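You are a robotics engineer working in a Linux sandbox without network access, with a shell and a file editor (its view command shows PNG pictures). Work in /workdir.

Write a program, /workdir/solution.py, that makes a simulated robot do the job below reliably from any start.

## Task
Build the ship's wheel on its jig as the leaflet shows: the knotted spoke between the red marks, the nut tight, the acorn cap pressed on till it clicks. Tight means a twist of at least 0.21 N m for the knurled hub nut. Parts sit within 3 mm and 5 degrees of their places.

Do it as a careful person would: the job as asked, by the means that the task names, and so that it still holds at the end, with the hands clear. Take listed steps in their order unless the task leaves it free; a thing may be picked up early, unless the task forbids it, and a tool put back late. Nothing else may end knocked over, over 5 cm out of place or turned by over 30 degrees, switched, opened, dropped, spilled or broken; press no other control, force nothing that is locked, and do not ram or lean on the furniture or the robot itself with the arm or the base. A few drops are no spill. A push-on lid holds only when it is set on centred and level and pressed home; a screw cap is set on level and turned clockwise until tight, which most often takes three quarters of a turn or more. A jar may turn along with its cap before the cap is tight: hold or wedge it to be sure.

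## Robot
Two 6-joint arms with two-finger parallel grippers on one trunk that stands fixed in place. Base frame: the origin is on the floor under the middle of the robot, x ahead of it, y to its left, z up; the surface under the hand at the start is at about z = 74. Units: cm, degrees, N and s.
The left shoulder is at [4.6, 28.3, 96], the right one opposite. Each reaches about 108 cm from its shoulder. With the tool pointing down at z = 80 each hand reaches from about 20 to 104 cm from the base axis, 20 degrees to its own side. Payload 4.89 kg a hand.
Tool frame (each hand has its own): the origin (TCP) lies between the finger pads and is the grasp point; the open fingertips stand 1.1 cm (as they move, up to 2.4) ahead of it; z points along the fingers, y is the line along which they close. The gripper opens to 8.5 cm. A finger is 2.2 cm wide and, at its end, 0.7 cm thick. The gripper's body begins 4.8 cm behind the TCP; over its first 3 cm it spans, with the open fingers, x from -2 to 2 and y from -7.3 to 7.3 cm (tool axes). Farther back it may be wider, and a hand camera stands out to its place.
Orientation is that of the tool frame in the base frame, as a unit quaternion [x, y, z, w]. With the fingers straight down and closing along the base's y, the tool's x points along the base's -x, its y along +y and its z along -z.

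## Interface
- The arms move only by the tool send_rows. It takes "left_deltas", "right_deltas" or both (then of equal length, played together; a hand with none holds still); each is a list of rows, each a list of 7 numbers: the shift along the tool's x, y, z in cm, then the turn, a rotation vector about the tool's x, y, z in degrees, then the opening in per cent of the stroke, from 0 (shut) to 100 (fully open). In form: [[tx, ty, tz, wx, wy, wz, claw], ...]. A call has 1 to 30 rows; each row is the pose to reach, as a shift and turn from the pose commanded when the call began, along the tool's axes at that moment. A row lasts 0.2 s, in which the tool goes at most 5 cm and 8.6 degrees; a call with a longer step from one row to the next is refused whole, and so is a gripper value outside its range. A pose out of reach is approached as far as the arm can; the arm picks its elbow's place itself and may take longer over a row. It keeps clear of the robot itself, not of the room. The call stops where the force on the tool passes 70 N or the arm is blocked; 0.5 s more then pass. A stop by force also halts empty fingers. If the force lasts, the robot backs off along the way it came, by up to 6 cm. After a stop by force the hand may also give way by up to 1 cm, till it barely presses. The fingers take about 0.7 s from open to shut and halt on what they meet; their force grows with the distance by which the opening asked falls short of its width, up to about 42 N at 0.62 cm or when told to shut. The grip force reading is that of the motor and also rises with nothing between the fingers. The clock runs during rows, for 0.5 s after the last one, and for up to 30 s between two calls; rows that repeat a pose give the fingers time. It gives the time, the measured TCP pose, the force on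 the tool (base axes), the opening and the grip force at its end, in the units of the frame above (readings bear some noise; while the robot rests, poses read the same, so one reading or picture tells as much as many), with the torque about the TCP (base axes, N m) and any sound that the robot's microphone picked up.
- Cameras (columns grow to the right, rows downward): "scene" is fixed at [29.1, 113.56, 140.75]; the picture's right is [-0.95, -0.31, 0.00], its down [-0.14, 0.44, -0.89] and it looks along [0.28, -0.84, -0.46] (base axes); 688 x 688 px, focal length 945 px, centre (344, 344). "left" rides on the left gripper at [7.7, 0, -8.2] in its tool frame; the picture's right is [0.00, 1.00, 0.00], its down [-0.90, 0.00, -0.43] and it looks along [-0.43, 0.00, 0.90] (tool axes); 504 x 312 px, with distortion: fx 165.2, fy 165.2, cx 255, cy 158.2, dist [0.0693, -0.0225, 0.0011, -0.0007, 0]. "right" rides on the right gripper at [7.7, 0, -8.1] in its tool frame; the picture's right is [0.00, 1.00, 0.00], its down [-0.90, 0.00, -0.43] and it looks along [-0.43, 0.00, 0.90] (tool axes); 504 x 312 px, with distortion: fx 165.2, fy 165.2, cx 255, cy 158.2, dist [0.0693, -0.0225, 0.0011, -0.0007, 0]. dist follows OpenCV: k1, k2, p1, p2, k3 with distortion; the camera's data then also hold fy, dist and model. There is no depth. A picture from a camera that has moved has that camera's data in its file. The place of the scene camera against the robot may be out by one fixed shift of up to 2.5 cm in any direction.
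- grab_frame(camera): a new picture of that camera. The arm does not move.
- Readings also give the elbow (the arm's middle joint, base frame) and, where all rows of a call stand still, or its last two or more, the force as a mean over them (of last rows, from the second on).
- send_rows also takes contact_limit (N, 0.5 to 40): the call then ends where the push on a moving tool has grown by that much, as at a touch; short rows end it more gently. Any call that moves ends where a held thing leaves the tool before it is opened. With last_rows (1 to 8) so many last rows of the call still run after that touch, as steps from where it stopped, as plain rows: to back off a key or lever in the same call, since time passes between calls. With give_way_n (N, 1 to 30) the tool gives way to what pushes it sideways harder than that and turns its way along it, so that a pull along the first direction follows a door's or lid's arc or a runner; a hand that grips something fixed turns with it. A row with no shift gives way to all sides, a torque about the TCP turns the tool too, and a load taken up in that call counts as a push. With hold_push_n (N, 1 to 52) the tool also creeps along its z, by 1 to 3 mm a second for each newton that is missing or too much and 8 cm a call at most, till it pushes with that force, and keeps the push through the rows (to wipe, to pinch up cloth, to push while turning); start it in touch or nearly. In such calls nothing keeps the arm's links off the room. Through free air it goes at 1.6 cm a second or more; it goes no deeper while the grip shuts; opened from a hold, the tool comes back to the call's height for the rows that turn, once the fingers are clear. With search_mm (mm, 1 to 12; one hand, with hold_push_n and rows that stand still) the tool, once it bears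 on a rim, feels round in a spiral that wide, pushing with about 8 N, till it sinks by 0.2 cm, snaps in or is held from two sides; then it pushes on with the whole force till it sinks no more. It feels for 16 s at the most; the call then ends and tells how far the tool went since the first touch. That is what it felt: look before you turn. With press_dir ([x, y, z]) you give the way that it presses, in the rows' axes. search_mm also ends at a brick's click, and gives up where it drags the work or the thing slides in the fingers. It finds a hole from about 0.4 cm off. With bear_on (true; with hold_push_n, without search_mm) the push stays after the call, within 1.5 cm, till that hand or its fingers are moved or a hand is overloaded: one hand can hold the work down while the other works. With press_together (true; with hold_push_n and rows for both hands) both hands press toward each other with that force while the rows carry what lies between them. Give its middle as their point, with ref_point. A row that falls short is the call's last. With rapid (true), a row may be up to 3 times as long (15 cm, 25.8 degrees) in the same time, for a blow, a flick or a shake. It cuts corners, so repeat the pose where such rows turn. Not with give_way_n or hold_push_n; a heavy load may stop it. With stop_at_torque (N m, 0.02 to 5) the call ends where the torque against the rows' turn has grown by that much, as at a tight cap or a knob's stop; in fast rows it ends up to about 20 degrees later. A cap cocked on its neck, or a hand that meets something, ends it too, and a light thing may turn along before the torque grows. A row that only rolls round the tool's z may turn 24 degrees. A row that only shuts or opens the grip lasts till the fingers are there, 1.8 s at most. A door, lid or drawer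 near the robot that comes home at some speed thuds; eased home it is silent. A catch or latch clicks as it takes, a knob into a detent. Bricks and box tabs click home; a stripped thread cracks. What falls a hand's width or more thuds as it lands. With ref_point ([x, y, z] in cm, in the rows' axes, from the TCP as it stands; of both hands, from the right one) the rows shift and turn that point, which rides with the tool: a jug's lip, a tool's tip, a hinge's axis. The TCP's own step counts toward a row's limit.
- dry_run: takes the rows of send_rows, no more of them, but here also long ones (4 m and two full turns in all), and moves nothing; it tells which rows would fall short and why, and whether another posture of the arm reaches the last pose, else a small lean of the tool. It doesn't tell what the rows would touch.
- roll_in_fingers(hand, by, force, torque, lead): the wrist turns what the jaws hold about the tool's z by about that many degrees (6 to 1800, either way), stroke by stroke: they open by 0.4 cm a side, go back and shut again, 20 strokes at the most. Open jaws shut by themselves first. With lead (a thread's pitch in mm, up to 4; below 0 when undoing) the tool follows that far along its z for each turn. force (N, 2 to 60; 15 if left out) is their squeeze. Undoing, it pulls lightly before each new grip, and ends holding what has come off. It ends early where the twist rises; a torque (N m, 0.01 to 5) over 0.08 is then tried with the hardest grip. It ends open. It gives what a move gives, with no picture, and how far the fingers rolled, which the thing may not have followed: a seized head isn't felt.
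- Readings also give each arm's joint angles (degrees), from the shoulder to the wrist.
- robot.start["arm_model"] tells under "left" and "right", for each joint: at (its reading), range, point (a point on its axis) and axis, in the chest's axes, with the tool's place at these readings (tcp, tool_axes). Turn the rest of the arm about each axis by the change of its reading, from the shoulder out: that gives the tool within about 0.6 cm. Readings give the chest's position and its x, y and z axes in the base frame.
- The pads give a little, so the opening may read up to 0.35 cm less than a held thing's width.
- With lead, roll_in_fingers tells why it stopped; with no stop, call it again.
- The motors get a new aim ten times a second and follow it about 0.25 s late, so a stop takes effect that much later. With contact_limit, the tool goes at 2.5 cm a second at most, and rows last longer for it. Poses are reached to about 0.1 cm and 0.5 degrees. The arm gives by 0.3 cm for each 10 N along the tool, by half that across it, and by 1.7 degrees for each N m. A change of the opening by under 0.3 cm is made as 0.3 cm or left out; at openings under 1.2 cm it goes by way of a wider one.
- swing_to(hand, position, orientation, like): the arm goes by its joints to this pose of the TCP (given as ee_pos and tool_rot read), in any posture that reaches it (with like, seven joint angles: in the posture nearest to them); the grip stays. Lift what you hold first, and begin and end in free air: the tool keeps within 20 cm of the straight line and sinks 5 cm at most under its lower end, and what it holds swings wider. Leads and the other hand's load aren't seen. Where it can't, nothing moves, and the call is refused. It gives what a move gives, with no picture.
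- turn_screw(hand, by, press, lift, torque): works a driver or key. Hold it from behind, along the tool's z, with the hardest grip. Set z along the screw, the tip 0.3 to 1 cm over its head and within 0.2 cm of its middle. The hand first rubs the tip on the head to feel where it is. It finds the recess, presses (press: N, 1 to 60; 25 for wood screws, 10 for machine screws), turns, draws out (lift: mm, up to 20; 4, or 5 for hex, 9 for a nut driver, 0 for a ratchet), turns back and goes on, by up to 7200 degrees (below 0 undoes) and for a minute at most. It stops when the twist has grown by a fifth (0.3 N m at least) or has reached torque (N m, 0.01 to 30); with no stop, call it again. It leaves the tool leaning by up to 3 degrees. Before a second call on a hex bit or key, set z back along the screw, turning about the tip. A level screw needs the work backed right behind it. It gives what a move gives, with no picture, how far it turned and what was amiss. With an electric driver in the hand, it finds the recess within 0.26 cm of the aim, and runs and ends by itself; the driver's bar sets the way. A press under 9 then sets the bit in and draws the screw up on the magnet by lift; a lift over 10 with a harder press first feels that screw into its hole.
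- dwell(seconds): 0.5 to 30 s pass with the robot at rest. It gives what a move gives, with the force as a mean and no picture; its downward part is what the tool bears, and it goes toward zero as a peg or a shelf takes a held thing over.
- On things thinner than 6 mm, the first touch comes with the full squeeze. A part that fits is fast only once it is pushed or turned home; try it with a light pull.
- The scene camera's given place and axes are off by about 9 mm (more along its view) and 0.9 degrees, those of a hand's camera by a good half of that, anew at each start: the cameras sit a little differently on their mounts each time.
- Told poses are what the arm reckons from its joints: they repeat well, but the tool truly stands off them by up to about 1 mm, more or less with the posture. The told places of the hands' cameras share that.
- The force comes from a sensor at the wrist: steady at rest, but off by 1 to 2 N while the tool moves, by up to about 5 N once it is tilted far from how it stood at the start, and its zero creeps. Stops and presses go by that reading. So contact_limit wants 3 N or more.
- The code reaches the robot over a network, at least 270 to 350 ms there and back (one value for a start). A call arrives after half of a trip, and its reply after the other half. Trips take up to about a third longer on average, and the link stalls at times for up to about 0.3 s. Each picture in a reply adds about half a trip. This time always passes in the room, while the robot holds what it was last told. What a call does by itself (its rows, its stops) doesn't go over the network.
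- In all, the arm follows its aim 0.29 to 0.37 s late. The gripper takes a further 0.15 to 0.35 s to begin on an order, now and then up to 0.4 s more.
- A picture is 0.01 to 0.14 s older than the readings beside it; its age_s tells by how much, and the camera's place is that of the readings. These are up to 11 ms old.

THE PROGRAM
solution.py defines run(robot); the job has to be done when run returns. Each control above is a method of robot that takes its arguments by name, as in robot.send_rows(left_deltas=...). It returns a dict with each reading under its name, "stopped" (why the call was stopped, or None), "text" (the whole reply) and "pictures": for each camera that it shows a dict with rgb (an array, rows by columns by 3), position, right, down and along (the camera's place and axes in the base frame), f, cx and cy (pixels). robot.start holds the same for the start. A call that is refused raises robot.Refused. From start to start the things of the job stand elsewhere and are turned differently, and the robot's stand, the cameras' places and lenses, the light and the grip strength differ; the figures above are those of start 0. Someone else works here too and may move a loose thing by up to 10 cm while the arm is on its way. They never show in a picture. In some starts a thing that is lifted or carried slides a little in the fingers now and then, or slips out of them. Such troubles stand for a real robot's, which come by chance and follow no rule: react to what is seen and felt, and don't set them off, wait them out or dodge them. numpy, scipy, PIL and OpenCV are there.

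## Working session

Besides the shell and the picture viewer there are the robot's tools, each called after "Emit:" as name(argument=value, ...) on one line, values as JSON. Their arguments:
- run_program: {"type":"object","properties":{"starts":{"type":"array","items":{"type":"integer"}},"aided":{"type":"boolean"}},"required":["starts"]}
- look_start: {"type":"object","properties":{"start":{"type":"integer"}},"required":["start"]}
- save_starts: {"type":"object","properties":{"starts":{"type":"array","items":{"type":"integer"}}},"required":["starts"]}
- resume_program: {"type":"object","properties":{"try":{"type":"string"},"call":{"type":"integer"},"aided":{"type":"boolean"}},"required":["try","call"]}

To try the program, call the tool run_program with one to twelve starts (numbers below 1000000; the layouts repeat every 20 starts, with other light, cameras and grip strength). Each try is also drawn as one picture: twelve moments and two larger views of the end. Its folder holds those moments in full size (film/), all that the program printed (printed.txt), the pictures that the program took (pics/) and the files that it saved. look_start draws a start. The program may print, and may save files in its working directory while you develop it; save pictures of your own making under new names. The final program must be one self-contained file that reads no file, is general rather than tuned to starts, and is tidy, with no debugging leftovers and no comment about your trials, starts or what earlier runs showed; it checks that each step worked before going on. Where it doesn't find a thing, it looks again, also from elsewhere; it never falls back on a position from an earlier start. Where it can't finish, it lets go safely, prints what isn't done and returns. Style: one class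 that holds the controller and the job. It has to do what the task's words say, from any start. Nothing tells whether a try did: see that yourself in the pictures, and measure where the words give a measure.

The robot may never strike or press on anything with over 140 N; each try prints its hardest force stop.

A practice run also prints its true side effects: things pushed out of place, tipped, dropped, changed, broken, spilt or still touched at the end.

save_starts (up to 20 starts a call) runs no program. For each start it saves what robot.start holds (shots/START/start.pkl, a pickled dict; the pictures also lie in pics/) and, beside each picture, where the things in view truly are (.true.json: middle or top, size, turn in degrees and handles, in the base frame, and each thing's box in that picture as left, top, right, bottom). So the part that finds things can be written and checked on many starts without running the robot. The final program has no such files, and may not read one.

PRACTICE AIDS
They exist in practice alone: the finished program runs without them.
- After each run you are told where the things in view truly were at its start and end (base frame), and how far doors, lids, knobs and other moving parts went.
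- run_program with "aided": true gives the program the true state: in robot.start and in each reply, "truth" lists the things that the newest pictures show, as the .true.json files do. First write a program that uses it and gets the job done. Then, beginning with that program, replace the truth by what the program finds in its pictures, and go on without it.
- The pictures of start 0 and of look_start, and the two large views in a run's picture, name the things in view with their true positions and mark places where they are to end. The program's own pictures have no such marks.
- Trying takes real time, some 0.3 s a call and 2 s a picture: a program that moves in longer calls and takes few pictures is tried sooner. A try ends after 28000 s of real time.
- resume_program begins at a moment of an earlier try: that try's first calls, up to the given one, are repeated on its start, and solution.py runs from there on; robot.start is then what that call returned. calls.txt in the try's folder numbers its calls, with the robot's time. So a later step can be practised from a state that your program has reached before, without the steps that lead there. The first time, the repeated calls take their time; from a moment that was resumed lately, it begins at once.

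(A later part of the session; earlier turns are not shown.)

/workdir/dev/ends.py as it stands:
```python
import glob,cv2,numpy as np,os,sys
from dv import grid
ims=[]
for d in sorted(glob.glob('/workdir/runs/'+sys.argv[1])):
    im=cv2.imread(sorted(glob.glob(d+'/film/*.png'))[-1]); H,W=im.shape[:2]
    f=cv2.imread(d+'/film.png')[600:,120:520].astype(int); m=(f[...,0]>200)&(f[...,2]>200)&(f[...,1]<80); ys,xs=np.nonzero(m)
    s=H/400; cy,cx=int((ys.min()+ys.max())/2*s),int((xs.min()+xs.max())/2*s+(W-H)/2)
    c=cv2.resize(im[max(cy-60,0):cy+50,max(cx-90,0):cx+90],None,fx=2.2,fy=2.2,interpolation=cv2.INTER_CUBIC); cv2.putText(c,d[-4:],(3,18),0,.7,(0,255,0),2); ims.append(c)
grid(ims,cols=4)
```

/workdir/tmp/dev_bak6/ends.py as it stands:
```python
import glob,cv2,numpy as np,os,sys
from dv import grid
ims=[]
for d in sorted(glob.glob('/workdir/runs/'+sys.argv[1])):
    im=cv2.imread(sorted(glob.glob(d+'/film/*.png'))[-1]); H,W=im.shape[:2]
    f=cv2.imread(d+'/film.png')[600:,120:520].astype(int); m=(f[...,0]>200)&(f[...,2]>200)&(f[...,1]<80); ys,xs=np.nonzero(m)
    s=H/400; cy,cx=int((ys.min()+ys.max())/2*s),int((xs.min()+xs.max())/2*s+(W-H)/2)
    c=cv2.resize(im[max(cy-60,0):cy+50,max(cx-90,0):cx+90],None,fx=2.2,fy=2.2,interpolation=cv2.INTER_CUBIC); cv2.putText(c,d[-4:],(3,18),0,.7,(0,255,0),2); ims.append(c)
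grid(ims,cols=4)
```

View /workdir/tmp/m.png

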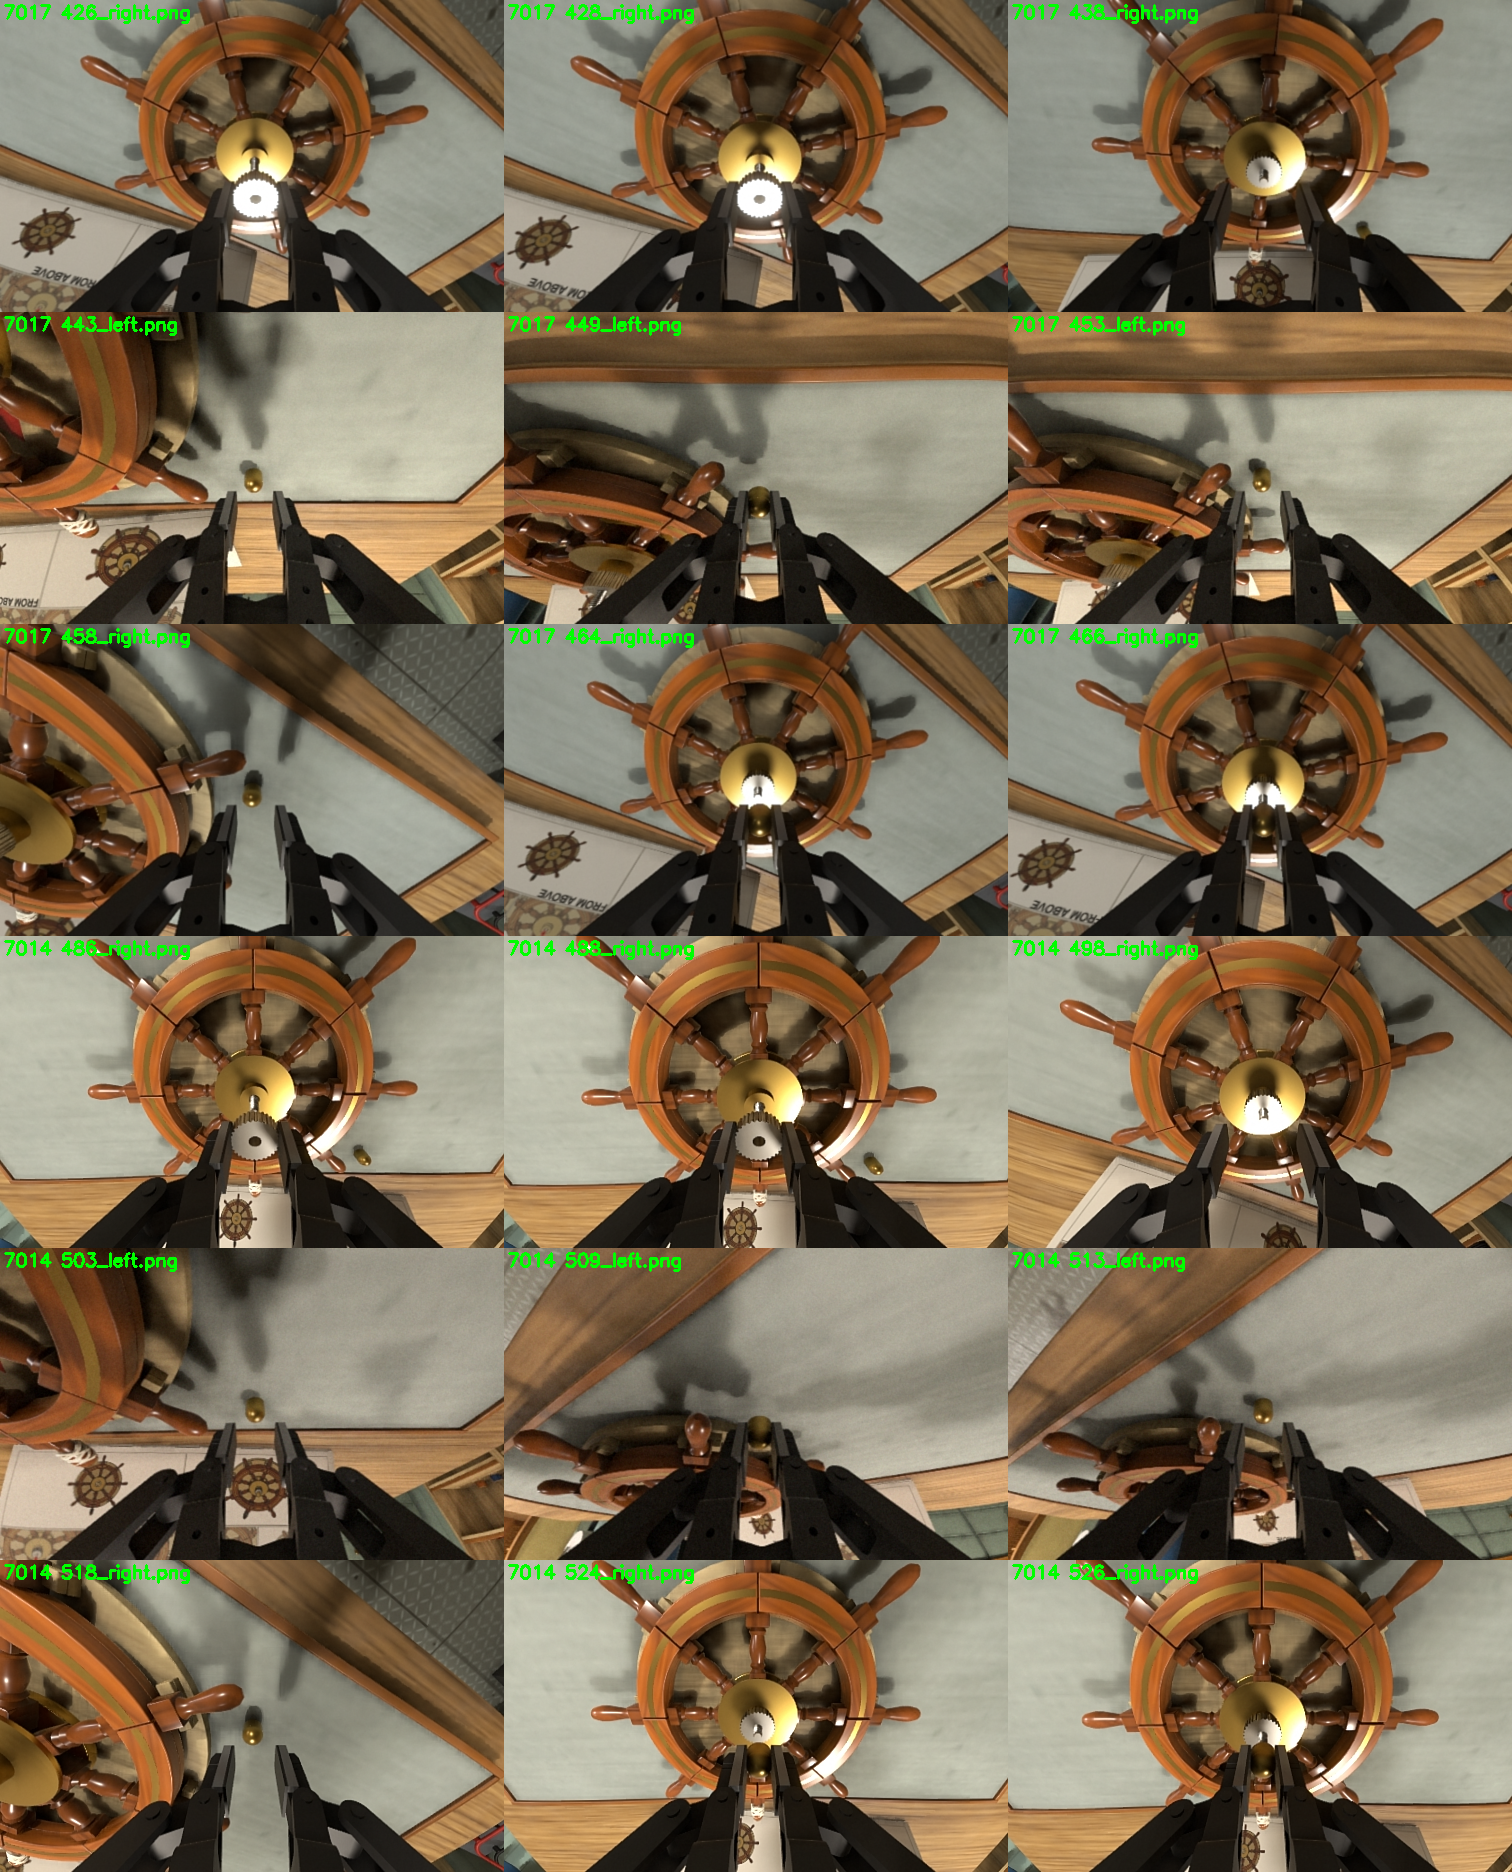

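Emit:
run_program(starts=[7102,7103,7104,7106,7108,7110,7112,7115,7116,7119])

```text
start 7102: the program ran to its end; ended at 1019 s after 390 calls; force stops 0; side effects: none; picture: runs/042_start7102/film.png
truly, at the start (base frame, cm): knotted king spoke middle [58.0, -25.0, 76.1], turned -90.0 degrees; turned wheel spoke middle [55.8, 35.2, 76.1], turned 90.0 degrees; turned wheel spoke middle [60.7, 35.0, 76.1], turned 90.0 degrees; turned wheel spoke middle [65.6, 35.4, 76.1], turned 90.0 degrees; turned wheel spoke middle [70.5, 35.2, 76.1], turned 90.0 degrees; turned wheel spoke middle [75.4, 35.0, 76.1], turned 90.0 degrees; turned wheel spoke middle [80.3, 35.4, 76.1], turned 90.0 degrees; turned wheel spoke middle [85.2, 35.2, 76.1], turned 90.0 degrees; curved rim piece middle [83.7, -16.5, 76.3], turned 0.0 degrees; curved rim piece middle [83.7, -28.5, 76.3], turned 0.0 degrees; curved rim piece middle [77.5, -16.5, 76.3], turned 0.0 degrees; curved rim piece middle [77.5, -28.5, 76.3], turned 0.0 degrees; curved rim piece middle [71.3, -16.5, 76.3], turned 0.0 degrees; curved rim piece middle [71.3, -28.5, 76.3], turned 0.0 degrees; curved rim piece middle [65.1, -16.5, 76.3], turned 0.0 degrees; curved rim piece middle [65.4, -27.5, 76.3], turned -174.0 degrees
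truly, at the end (base frame, cm): knotted king spoke middle [80.5, 5.0, 78.3], turned 0.0 degrees; turned wheel spoke middle [70.5, -4.9, 78.3], turned -90.0 degrees; turned wheel spoke middle [70.5, 14.8, 78.3], turned 90.0 degrees; turned wheel spoke middle [77.5, 11.9, 78.3], turned 45.0 degrees; turned wheel spoke middle [77.5, -2.0, 78.3], turned -45.0 degrees; turned wheel spoke middle [60.6, 5.0, 78.3], turned 180.0 degrees; turned wheel spoke middle [63.5, -2.0, 78.3], turned -135.0 degrees; turned wheel spoke middle [63.5, 12.0, 78.3], turned 135.0 degrees; curved rim piece middle [74.5, 14.5, 78.5], turned 67.0 degrees; curved rim piece middle [66.6, 14.5, 78.5], turned 112.0 degrees; curved rim piece middle [80.0, 1.0, 78.5], turned -22.0 degrees; curved rim piece middle [60.9, 1.1, 78.5], turned -157.0 degrees; curved rim piece middle [74.4, -4.6, 78.5], turned -68.0 degrees; curved rim piece middle [61.0, 8.9, 78.5], turned 158.0 degrees; curved rim piece middle [80.0, 8.9, 78.5], turned 22.0 degrees; curved rim piece middle [66.5, -4.5, 78.5], turned -113.0 degrees
The hub plate has slipped out of the fingers.
The wheel is built: the nut is tight and the cap has clicked on.

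start 7103: the program ran to its end; ended at 994 s after 376 calls; force stops 0; side effects: none; picture: runs/042_start7103/film.png
truly, at the start (base frame, cm): knotted king spoke middle [56.6, -31.4, 76.1], turned 105.0 degrees; turned wheel spoke middle [55.8, 30.2, 76.1], turned 90.0 degrees; turned wheel spoke middle [60.7, 30.0, 76.1], turned 90.0 degrees; turned wheel spoke middle [65.6, 30.4, 76.1], turned 90.0 degrees; turned wheel spoke middle [70.5, 30.2, 76.1], turned 90.0 degrees; turned wheel spoke middle [75.4, 30.0, 76.1], turned 90.0 degrees; turned wheel spoke middle [80.3, 30.4, 76.1], turned 90.0 degrees; turned wheel spoke middle [85.2, 30.2, 76.1], turned 90.0 degrees; curved rim piece middle [83.7, -21.5, 76.3], turned 0.0 degrees; curved rim piece middle [83.7, -33.5, 76.3], turned 0.0 degrees; curved rim piece middle [77.5, -21.5, 76.3], turned 0.0 degrees; curved rim piece middle [77.5, -33.5, 76.3], turned 0.0 degrees; curved rim piece middle [71.3, -21.5, 76.3], turned 0.0 degrees; curved rim piece middle [71.3, -33.5, 76.3], turned 0.0 degrees; curved rim piece middle [65.1, -21.5, 76.3], turned 0.0 degrees; curved rim piece middle [64.2, -32.1, 76.3], turned 24.0 degrees
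truly, at the end (base frame, cm): knotted king spoke middle [80.4, 0.0, 78.3], turned 0.0 degrees; turned wheel spoke middle [70.5, -9.9, 78.3], turned -90.0 degrees; turned wheel spoke middle [77.5, -7.0, 78.3], turned -45.0 degrees; turned wheel spoke middle [63.5, -7.0, 78.3], turned -135.0 degrees; turned wheel spoke middle [60.6, 0.0, 78.3], turned -180.0 degrees; turned wheel spoke middle [70.5, 9.9, 78.3], turned 90.0 degrees; turned wheel spoke middle [77.5, 7.0, 78.3], turned 45.0 degrees; turned wheel spoke middle [63.4, 7.0, 78.3], turned 135.0 degrees; curved rim piece middle [66.5, -9.5, 78.5], turned -113.0 degrees; curved rim piece middle [60.9, -4.0, 78.5], turned -157.0 degrees; curved rim piece middle [80.0, 3.9, 78.5], turned 22.0 degrees; curved rim piece middle [66.5, 9.5, 78.5], turned 113.0 degrees; curved rim piece middle [80.0, -4.0, 78.5], turned -22.0 degrees; curved rim piece middle [60.9, 3.9, 78.5], turned 158.0 degrees; curved rim piece middle [74.4, -9.6, 78.5], turned -68.0 degrees; curved rim piece middle [74.4, 9.5, 78.5], turned 68.0 degrees
The wheel is built: the nut is tight and the cap has clicked on.

start 7104: the program ran to its end; ended at 1031 s after 397 calls; force stops 0; side effects: none; picture: runs/042_start7104/film.png
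truly, at the start (base frame, cm): knotted king spoke middle [58.0, -35.0, 76.1], turned -90.0 degrees; turned wheel spoke middle [55.8, 25.2, 76.1], turned 90.0 degrees; turned wheel spoke middle [60.7, 25.0, 76.1], turned 90.0 degrees; turned wheel spoke middle [65.6, 25.4, 76.1], turned 90.0 degrees; turned wheel spoke middle [70.5, 25.2, 76.1], turned 90.0 degrees; turned wheel spoke middle [75.4, 25.0, 76.1], turned 90.0 degrees; turned wheel spoke middle [80.3, 25.4, 76.1], turned 90.0 degrees; turned wheel spoke middle [85.2, 25.2, 76.1], turned 90.0 degrees; curved rim piece middle [83.7, -26.5, 76.3], turned 0.0 degrees; curved rim piece middle [83.7, -38.5, 76.3], turned 0.0 degrees; curved rim piece middle [77.5, -26.5, 76.3], turned 0.0 degrees; curved rim piece middle [77.5, -38.5, 76.3], turned 0.0 degrees; curved rim piece middle [71.3, -26.5, 76.3], turned 0.0 degrees; curved rim piece middle [71.3, -38.5, 76.3], turned 0.0 degrees; curved rim piece middle [65.1, -26.5, 76.3], turned 0.0 degrees; curved rim piece middle [64.5, -39.4, 76.3], turned -31.0 degrees
truly, at the end (base frame, cm): knotted king spoke middle [80.5, -5.0, 78.3], turned 0.0 degrees; turned wheel spoke middle [63.5, 2.0, 78.3], turned 135.0 degrees; turned wheel spoke middle [63.5, -12.0, 78.3], turned -135.0 degrees; turned wheel spoke middle [77.5, 1.9, 78.3], turned 45.0 degrees; turned wheel spoke middle [70.5, 4.9, 78.3], turned 90.0 degrees; turned wheel spoke middle [70.5, -14.9, 78.3], turned -90.0 degrees; turned wheel spoke middle [77.5, -12.0, 78.3], turned -45.0 degrees; turned wheel spoke middle [60.6, -5.0, 78.3], turned 180.0 degrees; curved rim piece middle [80.0, -1.1, 78.5], turned 23.0 degrees; curved rim piece middle [74.5, 4.4, 78.5], turned 67.0 degrees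; curved rim piece middle [66.5, -14.5, 78.5], turned -113.0 degrees; curved rim piece middle [61.0, -1.0, 78.5], turned 158.0 degrees; curved rim piece middle [74.4, -14.5, 78.5], turned -67.0 degrees; curved rim piece middle [66.5, 4.5, 78.5], turned 112.0 degrees; curved rim piece middle [60.9, -8.9, 78.5], turned -158.0 degrees; curved rim piece middle [80.0, -8.9, 78.5], turned -22.0 degrees
The spoke has slipped out of the fingers.
The rim piece has slipped out of the fingers.
The wheel is built: the nut is tight and the cap has clicked on.

start 7106: the program ran to its end; ended at 926 s after 362 calls; force stops 0; side effects: none; picture: runs/042_start7106/film.png
truly, at the start (base frame, cm): knotted king spoke middle [58.0, -25.0, 76.1], turned -90.0 degrees; turned wheel spoke middle [55.8, 35.2, 76.1], turned 90.0 degrees; turned wheel spoke middle [60.7, 35.0, 76.1], turned 90.0 degrees; turned wheel spoke middle [65.6, 35.4, 76.1], turned 90.0 degrees; turned wheel spoke middle [70.5, 35.2, 76.1], turned 90.0 degrees; turned wheel spoke middle [75.4, 35.0, 76.1], turned 90.0 degrees; turned wheel spoke middle [80.3, 35.4, 76.1], turned 90.0 degrees; turned wheel spoke middle [85.2, 35.2, 76.1], turned 90.0 degrees; curved rim piece middle [83.7, -16.5, 76.3], turned 0.0 degrees; curved rim piece middle [83.7, -28.5, 76.3], turned 0.0 degrees; curved rim piece middle [77.5, -16.5, 76.3], turned 0.0 degrees; curved rim piece middle [77.5, -28.5, 76.3], turned 0.0 degrees; curved rim piece middle [71.3, -16.5, 76.3], turned 0.0 degrees; curved rim piece middle [71.3, -28.5, 76.3], turned 0.0 degrees; curved rim piece middle [65.1, -16.5, 76.3], turned 0.0 degrees; curved rim piece middle [65.1, -28.5, 76.3], turned 0.0 degrees
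truly, at the end (base frame, cm): knotted king spoke middle [80.5, 5.0, 78.3], turned 0.0 degrees; turned wheel spoke middle [63.5, -2.0, 78.3], turned -135.0 degrees; turned wheel spoke middle [77.5, -2.0, 78.3], turned -45.0 degrees; turned wheel spoke middle [77.5, 12.0, 78.3], turned 45.0 degrees; turned wheel spoke middle [70.5, 14.9, 78.3], turned 90.0 degrees; turned wheel spoke middle [63.5, 12.0, 78.3], turned 135.0 degrees; turned wheel spoke middle [60.6, 5.0, 78.3], turned 180.0 degrees; turned wheel spoke middle [70.5, -4.9, 78.3], turned -90.0 degrees; curved rim piece middle [80.0, 1.0, 78.5], turned -23.0 degrees; curved rim piece middle [61.0, 1.0, 78.5], turned -157.0 degrees; curved rim piece middle [66.6, -4.5, 78.5], turned -113.0 degrees; curved rim piece middle [61.0, 8.9, 78.5], turned 158.0 degrees; curved rim piece middle [80.0, 8.9, 78.5], turned 22.0 degrees; curved rim piece middle [66.6, 14.5, 78.5], turned 112.0 degrees; curved rim piece middle [74.4, -4.5, 78.5], turned -67.0 degrees; curved rim piece middle [74.5, 14.5, 78.5], turned 68.0 degrees
The wheel is built: the nut is tight and the cap has clicked on.

start 7108: the program ran to its end; ended at 1006 s after 388 calls; force stops 0; side effects: none; picture: runs/042_start7108/film.png
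truly, at the start (base frame, cm): knotted king spoke middle [63.0, -35.0, 76.1], turned -90.0 degrees; turned wheel spoke middle [60.8, 25.2, 76.1], turned 90.0 degrees; turned wheel spoke middle [65.7, 25.0, 76.1], turned 90.0 degrees; turned wheel spoke middle [70.6, 25.4, 76.1], turned 90.0 degrees; turned wheel spoke middle [74.6, 21.2, 76.1], turned -84.0 degrees; turned wheel spoke middle [80.4, 25.0, 76.1], turned 90.0 degrees; turned wheel spoke middle [85.3, 25.4, 76.1], turned 90.0 degrees; turned wheel spoke middle [90.2, 25.2, 76.1], turned 90.0 degrees; curved rim piece middle [88.7, -26.5, 76.3], turned 0.0 degrees; curved rim piece middle [88.7, -38.5, 76.3], turned 0.0 degrees; curved rim piece middle [82.5, -26.5, 76.3], turned 0.0 degrees; curved rim piece middle [82.5, -38.5, 76.3], turned 0.0 degrees; curved rim piece middle [76.3, -26.5, 76.3], turned 0.0 degrees; curved rim piece middle [76.3, -38.5, 76.3], turned 0.0 degrees; curved rim piece middle [70.1, -26.5, 76.3], turned 0.0 degrees; curved rim piece middle [69.0, -39.5, 76.3], turned -154.0 degrees
truly, at the end (base frame, cm): knotted king spoke middle [85.5, -5.0, 78.3], turned 0.0 degrees; turned wheel spoke middle [75.5, -14.9, 78.3], turned -90.0 degrees; turned wheel spoke middle [65.6, -5.0, 78.3], turned 180.0 degrees; turned wheel spoke middle [82.5, -12.0, 78.3], turned -45.0 degrees; turned wheel spoke middle [68.5, -12.0, 78.3], turned -135.0 degrees; turned wheel spoke middle [82.5, 2.0, 78.3], turned 45.0 degrees; turned wheel spoke middle [75.5, 4.9, 78.3], turned 90.0 degrees; turned wheel spoke middle [68.5, 2.0, 78.3], turned 135.0 degrees; curved rim piece middle [66.0, -1.0, 78.5], turned 157.0 degrees; curved rim piece middle [79.5, 4.5, 78.5], turned 67.0 degrees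; curved rim piece middle [66.0, -8.9, 78.5], turned -158.0 degrees; curved rim piece middle [85.1, -1.1, 78.5], turned 23.0 degrees; curved rim piece middle [71.5, -14.5, 78.5], turned -113.0 degrees; curved rim piece middle [71.5, 4.5, 78.5], turned 112.0 degrees; curved rim piece middle [79.5, -14.5, 78.5], turned -68.0 degrees; curved rim piece middle [85.0, -9.0, 78.5], turned -22.0 degrees
The cap can't be seated as it is held, so it is laid down to be taken anew.
The wheel is built: the nut is tight and the cap has clicked on.

start 7110: the program ran to its end; ended at 970 s after 367 calls; force stops 0; side effects: none; picture: runs/042_start7110/film.png
truly, at the start (base frame, cm): knotted king spoke middle [68.0, -30.0, 76.1], turned -90.0 degrees; turned wheel spoke middle [66.1, 28.9, 76.1], turned -86.0 degrees; turned wheel spoke middle [70.7, 30.0, 76.1], turned 90.0 degrees; turned wheel spoke middle [75.6, 30.4, 76.1], turned 90.0 degrees; turned wheel spoke middle [80.5, 30.2, 76.1], turned 90.0 degrees; turned wheel spoke middle [85.4, 30.0, 76.1], turned 90.0 degrees; turned wheel spoke middle [90.3, 30.4, 76.1], turned 90.0 degrees; turned wheel spoke middle [95.2, 30.2, 76.1], turned 90.0 degrees; curved rim piece middle [93.7, -21.5, 76.3], turned 0.0 degrees; curved rim piece middle [93.7, -33.5, 76.3], turned 0.0 degrees; curved rim piece middle [87.5, -21.5, 76.3], turned 0.0 degrees; curved rim piece middle [87.5, -33.5, 76.3], turned 0.0 degrees; curved rim piece middle [81.3, -21.5, 76.3], turned 0.0 degrees; curved rim piece middle [81.3, -33.5, 76.3], turned 0.0 degrees; curved rim piece middle [74.5, -22.8, 76.3], turned 141.0 degrees; curved rim piece middle [74.5, -34.4, 76.3], turned -27.0 degrees
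truly, at the end (base frame, cm): knotted king spoke middle [90.5, -0.1, 78.3], turned 0.0 degrees; turned wheel spoke middle [73.5, -7.1, 78.3], turned -135.0 degrees; turned wheel spoke middle [80.5, 9.8, 78.3], turned 90.0 degrees; turned wheel spoke middle [73.5, 6.9, 78.3], turned 135.0 degrees; turned wheel spoke middle [80.5, -10.0, 78.3], turned -90.0 degrees; turned wheel spoke middle [87.5, 7.0, 78.3], turned 45.0 degrees; turned wheel spoke middle [87.5, -7.0, 78.3], turned -45.0 degrees; turned wheel spoke middle [70.6, -0.1, 78.3], turned 180.0 degrees; curved rim piece middle [76.6, -9.6, 78.5], turned -112.0 degrees; curved rim piece middle [71.0, 3.9, 78.5], turned 158.0 degrees; curved rim piece middle [84.5, -9.5, 78.5], turned -67.0 degrees; curved rim piece middle [76.6, 9.4, 78.5], turned 113.0 degrees; curved rim piece middle [90.0, 3.9, 78.5], turned 22.0 degrees; curved rim piece middle [71.0, -4.0, 78.5], turned -157.0 degrees; curved rim piece middle [84.5, 9.5, 78.5], turned 68.0 degrees; curved rim piece middle [90.0, -4.0, 78.5], turned -23.0 degrees
The wheel is built: the nut is tight and the cap has clicked on.

start 7112: the program ran to its end; ended at 1087 s after 403 calls; force stops 0; side effects: none; picture: runs/042_start7112/film.png
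truly, at the start (base frame, cm): knotted king spoke middle [63.0, -30.0, 76.1], turned -90.0 degrees; turned wheel spoke middle [60.8, 30.2, 76.1], turned 90.0 degrees; turned wheel spoke middle [65.7, 30.0, 76.1], turned 90.0 degrees; turned wheel spoke middle [70.6, 30.4, 76.1], turned 90.0 degrees; turned wheel spoke middle [75.5, 30.2, 76.1], turned 90.0 degrees; turned wheel spoke middle [80.4, 30.0, 76.1], turned 90.0 degrees; turned wheel spoke middle [85.3, 30.4, 76.1], turned 90.0 degrees; turned wheel spoke middle [90.2, 30.2, 76.1], turned 90.0 degrees; curved rim piece middle [88.7, -21.5, 76.3], turned 0.0 degrees; curved rim piece middle [88.7, -33.5, 76.3], turned 0.0 degrees; curved rim piece middle [82.5, -21.5, 76.3], turned 0.0 degrees; curved rim piece middle [82.5, -33.5, 76.3], turned 0.0 degrees; curved rim piece middle [77.4, -19.4, 76.3], turned -178.0 degrees; curved rim piece middle [76.3, -33.5, 76.3], turned 0.0 degrees; curved rim piece middle [71.3, -22.0, 76.3], turned 3.0 degrees; curved rim piece middle [71.6, -35.1, 76.3], turned 5.0 degrees
truly, at the end (base frame, cm): knotted king spoke middle [85.5, 0.0, 78.3], turned 0.0 degrees; turned wheel spoke middle [68.5, -7.0, 78.3], turned -135.0 degrees; turned wheel spoke middle [75.5, 9.8, 78.3], turned 90.0 degrees; turned wheel spoke middle [75.5, -9.9, 78.3], turned -90.0 degrees; turned wheel spoke middle [82.5, 7.0, 78.3], turned 45.0 degrees; turned wheel spoke middle [68.5, 7.0, 78.3], turned 135.0 degrees; turned wheel spoke middle [65.6, 0.0, 78.3], turned 180.0 degrees; turned wheel spoke middle [82.5, -7.0, 78.3], turned -45.0 degrees; curved rim piece middle [85.0, -3.9, 78.5], turned -22.0 degrees; curved rim piece middle [71.5, -9.5, 78.5], turned -113.0 degrees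; curved rim piece middle [79.4, -9.5, 78.5], turned -67.0 degrees; curved rim piece middle [79.5, 9.5, 78.5], turned 68.0 degrees; curved rim piece middle [66.0, -4.0, 78.5], turned -158.0 degrees; curved rim piece middle [66.0, 4.0, 78.5], turned 158.0 degrees; curved rim piece middle [85.0, 3.9, 78.5], turned 23.0 degrees; curved rim piece middle [71.5, 9.5, 78.5], turned 112.0 degrees
The wheel is built: the nut is tight and the cap has clicked on.

start 7115: the program ran to its end; ended at 947 s after 366 calls; force stops 0; side effects: none; picture: runs/042_start7115/film.png
truly, at the start (base frame, cm): knotted king spoke middle [58.0, -40.0, 76.1], turned -90.0 degrees; turned wheel spoke middle [55.8, 20.2, 76.1], turned 90.0 degrees; turned wheel spoke middle [60.7, 20.0, 76.1], turned 90.0 degrees; turned wheel spoke middle [65.6, 20.4, 76.1], turned 90.0 degrees; turned wheel spoke middle [70.5, 20.2, 76.1], turned 90.0 degrees; turned wheel spoke middle [75.4, 20.0, 76.1], turned 90.0 degrees; turned wheel spoke middle [80.3, 20.4, 76.1], turned 90.0 degrees; turned wheel spoke middle [85.2, 20.2, 76.1], turned 90.0 degrees; curved rim piece middle [83.7, -31.5, 76.3], turned 0.0 degrees; curved rim piece middle [83.7, -43.5, 76.3], turned 0.0 degrees; curved rim piece middle [77.5, -31.5, 76.3], turned 0.0 degrees; curved rim piece middle [77.5, -43.5, 76.3], turned 0.0 degrees; curved rim piece middle [71.3, -31.5, 76.3], turned 0.0 degrees; curved rim piece middle [71.3, -43.5, 76.3], turned 0.0 degrees; curved rim piece middle [65.1, -31.5, 76.3], turned 0.0 degrees; curved rim piece middle [65.1, -43.5, 76.3], turned 0.0 degrees
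truly, at the end (base frame, cm): knotted king spoke middle [80.5, -10.0, 78.3], turned 0.0 degrees; turned wheel spoke middle [63.5, -17.0, 78.3], turned -135.0 degrees; turned wheel spoke middle [70.5, -0.1, 78.3], turned 90.0 degrees; turned wheel spoke middle [77.5, -3.0, 78.3], turned 45.0 degrees; turned wheel spoke middle [77.5, -17.0, 78.3], turned -45.0 degrees; turned wheel spoke middle [63.5, -3.1, 78.3], turned 135.0 degrees; turned wheel spoke middle [70.5, -19.9, 78.3], turned -90.0 degrees; turned wheel spoke middle [60.6, -10.0, 78.3], turned -180.0 degrees; curved rim piece middle [61.0, -14.0, 78.5], turned -158.0 degrees; curved rim piece middle [74.4, -0.4, 78.5], turned 68.0 degrees; curved rim piece middle [66.6, -19.6, 78.5], turned -113.0 degrees; curved rim piece middle [66.5, -0.5, 78.5], turned 114.0 degrees; curved rim piece middle [80.0, -14.0, 78.5], turned -22.0 degrees; curved rim piece middle [61.0, -6.1, 78.5], turned 158.0 degrees; curved rim piece middle [74.5, -19.5, 78.5], turned -67.0 degrees; curved rim piece middle [80.0, -6.0, 78.5], turned 23.0 degrees
The wheel is built: the nut is tight and the cap has clicked on.

start 7116: the program ran to its end; ended at 993 s after 363 calls; force stops 0; side effects: none; picture: runs/042_start7116/film.png
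truly, at the start (base frame, cm): knotted king spoke middle [53.0, -35.0, 76.1], turned -90.0 degrees; turned wheel spoke middle [51.6, 27.0, 76.2], turned 84.0 degrees; turned wheel spoke middle [55.7, 25.0, 76.1], turned 90.0 degrees; turned wheel spoke middle [60.6, 25.4, 76.1], turned 90.0 degrees; turned wheel spoke middle [65.5, 25.2, 76.1], turned 90.0 degrees; turned wheel spoke middle [70.4, 25.0, 76.1], turned 90.0 degrees; turned wheel spoke middle [75.3, 25.4, 76.1], turned 90.0 degrees; turned wheel spoke middle [80.2, 25.2, 76.1], turned 90.0 degrees; curved rim piece middle [78.7, -26.5, 76.3], turned 0.0 degrees; curved rim piece middle [78.7, -38.5, 76.3], turned 0.0 degrees; curved rim piece middle [72.5, -26.5, 76.3], turned 0.0 degrees; curved rim piece middle [72.5, -38.5, 76.3], turned 0.0 degrees; curved rim piece middle [66.3, -26.5, 76.3], turned 0.0 degrees; curved rim piece middle [66.3, -38.5, 76.3], turned 0.0 degrees; curved rim piece middle [60.1, -26.5, 76.3], turned 0.0 degrees; curved rim piece middle [59.5, -39.8, 76.3], turned -22.0 degrees
truly, at the end (base frame, cm): knotted king spoke middle [75.5, -5.0, 78.3], turned 0.0 degrees; turned wheel spoke middle [65.5, -14.9, 78.3], turned -90.0 degrees; turned wheel spoke middle [58.5, -12.0, 78.3], turned -135.0 degrees; turned wheel spoke middle [65.5, 4.8, 78.3], turned 90.0 degrees; turned wheel spoke middle [58.5, 2.0, 78.3], turned 135.0 degrees; turned wheel spoke middle [72.5, 2.0, 78.3], turned 45.0 degrees; turned wheel spoke middle [72.5, -12.0, 78.3], turned -45.0 degrees; turned wheel spoke middle [55.7, -5.0, 78.3], turned -180.0 degrees; curved rim piece middle [69.5, -14.5, 78.5], turned -67.0 degrees; curved rim piece middle [69.5, 4.4, 78.5], turned 68.0 degrees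; curved rim piece middle [61.6, -14.5, 78.5], turned -113.0 degrees; curved rim piece middle [61.6, 4.4, 78.5], turned 112.0 degrees; curved rim piece middle [75.1, -8.9, 78.5], turned -22.0 degrees; curved rim piece middle [56.1, -1.1, 78.5], turned 158.0 degrees; curved rim piece middle [56.0, -9.0, 78.5], turned -158.0 degrees; curved rim piece middle [75.0, -1.0, 78.5], turned 22.0 degrees
The wheel is built: the nut is tight and the cap has clicked on.

start 7119: the program ran to its end; ended at 936 s after 357 calls; force stops 0; side effects: none; picture: runs/042_start7119/film.png
truly, at the start (base frame, cm): knotted king spoke middle [58.0, -35.0, 76.1], turned -90.0 degrees; turned wheel spoke middle [55.8, 25.2, 76.1], turned 90.0 degrees; turned wheel spoke middle [60.7, 25.0, 76.1], turned 90.0 degrees; turned wheel spoke middle [66.2, 26.5, 76.1], turned -97.0 degrees; turned wheel spoke middle [70.5, 25.2, 76.1], turned 90.0 degrees; turned wheel spoke middle [75.4, 25.0, 76.1], turned 90.0 degrees; turned wheel spoke middle [80.3, 25.4, 76.1], turned 90.0 degrees; turned wheel spoke middle [85.2, 25.2, 76.1], turned 90.0 degrees; curved rim piece middle [83.7, -26.5, 76.3], turned 0.0 degrees; curved rim piece middle [83.7, -38.5, 76.3], turned 0.0 degrees; curved rim piece middle [77.5, -26.5, 76.3], turned 0.0 degrees; curved rim piece middle [77.5, -38.5, 76.3], turned 0.0 degrees; curved rim piece middle [71.3, -26.5, 76.3], turned 0.0 degrees; curved rim piece middle [71.3, -38.5, 76.3], turned 0.0 degrees; curved rim piece middle [64.0, -26.0, 76.3], turned 30.0 degrees; curved rim piece middle [63.8, -39.6, 76.3], turned -12.0 degrees
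truly, at the end (base frame, cm): knotted king spoke middle [80.5, -5.1, 78.3], turned 0.0 degrees; turned wheel spoke middle [77.5, 2.0, 78.3], turned 45.0 degrees; turned wheel spoke middle [70.5, -14.9, 78.3], turned -90.0 degrees; turned wheel spoke middle [63.5, 2.0, 78.3], turned 135.0 degrees; turned wheel spoke middle [77.5, -12.0, 78.3], turned -45.0 degrees; turned wheel spoke middle [70.5, 4.8, 78.3], turned 90.0 degrees; turned wheel spoke middle [60.6, -5.0, 78.3], turned 180.0 degrees; turned wheel spoke middle [63.5, -12.0, 78.3], turned -135.0 degrees; curved rim piece middle [80.0, -9.0, 78.5], turned -23.0 degrees; curved rim piece middle [74.4, 4.5, 78.5], turned 68.0 degrees; curved rim piece middle [74.5, -14.5, 78.5], turned -68.0 degrees; curved rim piece middle [61.0, -1.0, 78.5], turned 158.0 degrees; curved rim piece middle [66.5, -14.5, 78.5], turned -113.0 degrees; curved rim piece middle [66.5, 4.5, 78.5], turned 112.0 degrees; curved rim piece middle [80.0, -1.1, 78.5], turned 23.0 degrees; curved rim piece middle [61.0, -9.0, 78.5], turned -158.0 degrees
The wheel is built: the nut is tight and the cap has clicked on.
```

```bash
cd /workdir/dev; md5sum ../solution.py ../tmp/solution_041.py ../runs/041_start7000/solution.py ../runs/042_start7119/solution.py; python3 ends.py '042_*'; grep -c roll_in ../runs/042_*/calls.txt; grep -h -v "wheel is built" ../runs/04[12]_*/printed.txt | sort | uniq -c
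```

```text
8f96547cef2314ac9e1df4ed3b27cfba  ../solution.py
8f96547cef2314ac9e1df4ed3b27cfba  ../tmp/solution_041.py
8f96547cef2314ac9e1df4ed3b27cfba  ../runs/041_start7000/solution.py
8f96547cef2314ac9e1df4ed3b27cfba  ../runs/042_start7119/solution.py
../runs/042_start7102/calls.txt:3
../runs/042_start7103/calls.txt:3
../runs/042_start7104/calls.txt:3
../runs/042_start7106/calls.txt:3
../runs/042_start7108/calls.txt:3
../runs/042_start7110/calls.txt:3
../runs/042_start7112/calls.txt:3
../runs/042_start7115/calls.txt:3
../runs/042_start7116/calls.txt:3
../runs/042_start7119/calls.txt:3
      1 The cap can't be seated as it is held, so it is laid down to be taken anew.
      1 The hub plate has slipped out of the fingers.
      3 The rim piece has slipped out of the fingers.
      4 The spoke has slipped out of the fingers.
```

View /workdir/tmp/m.png

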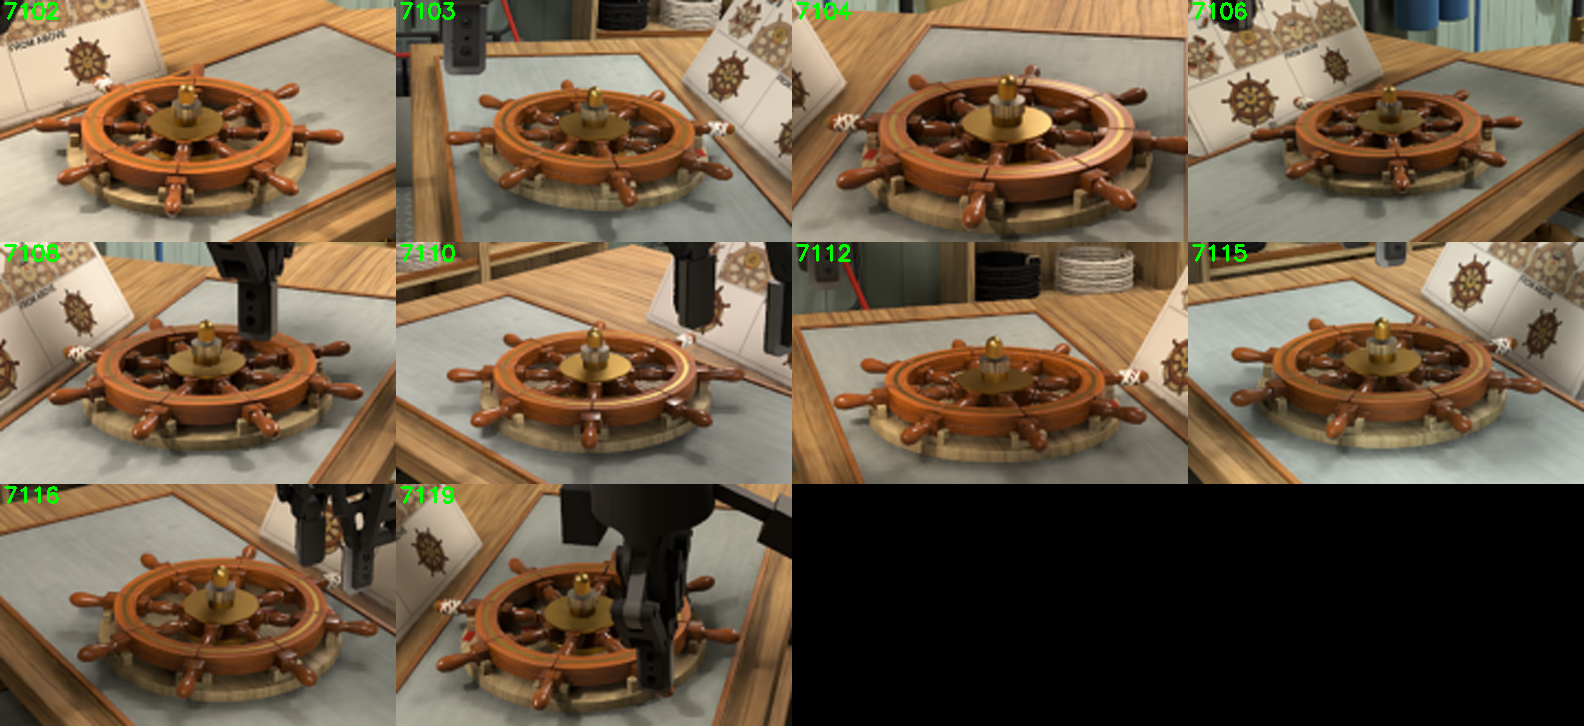

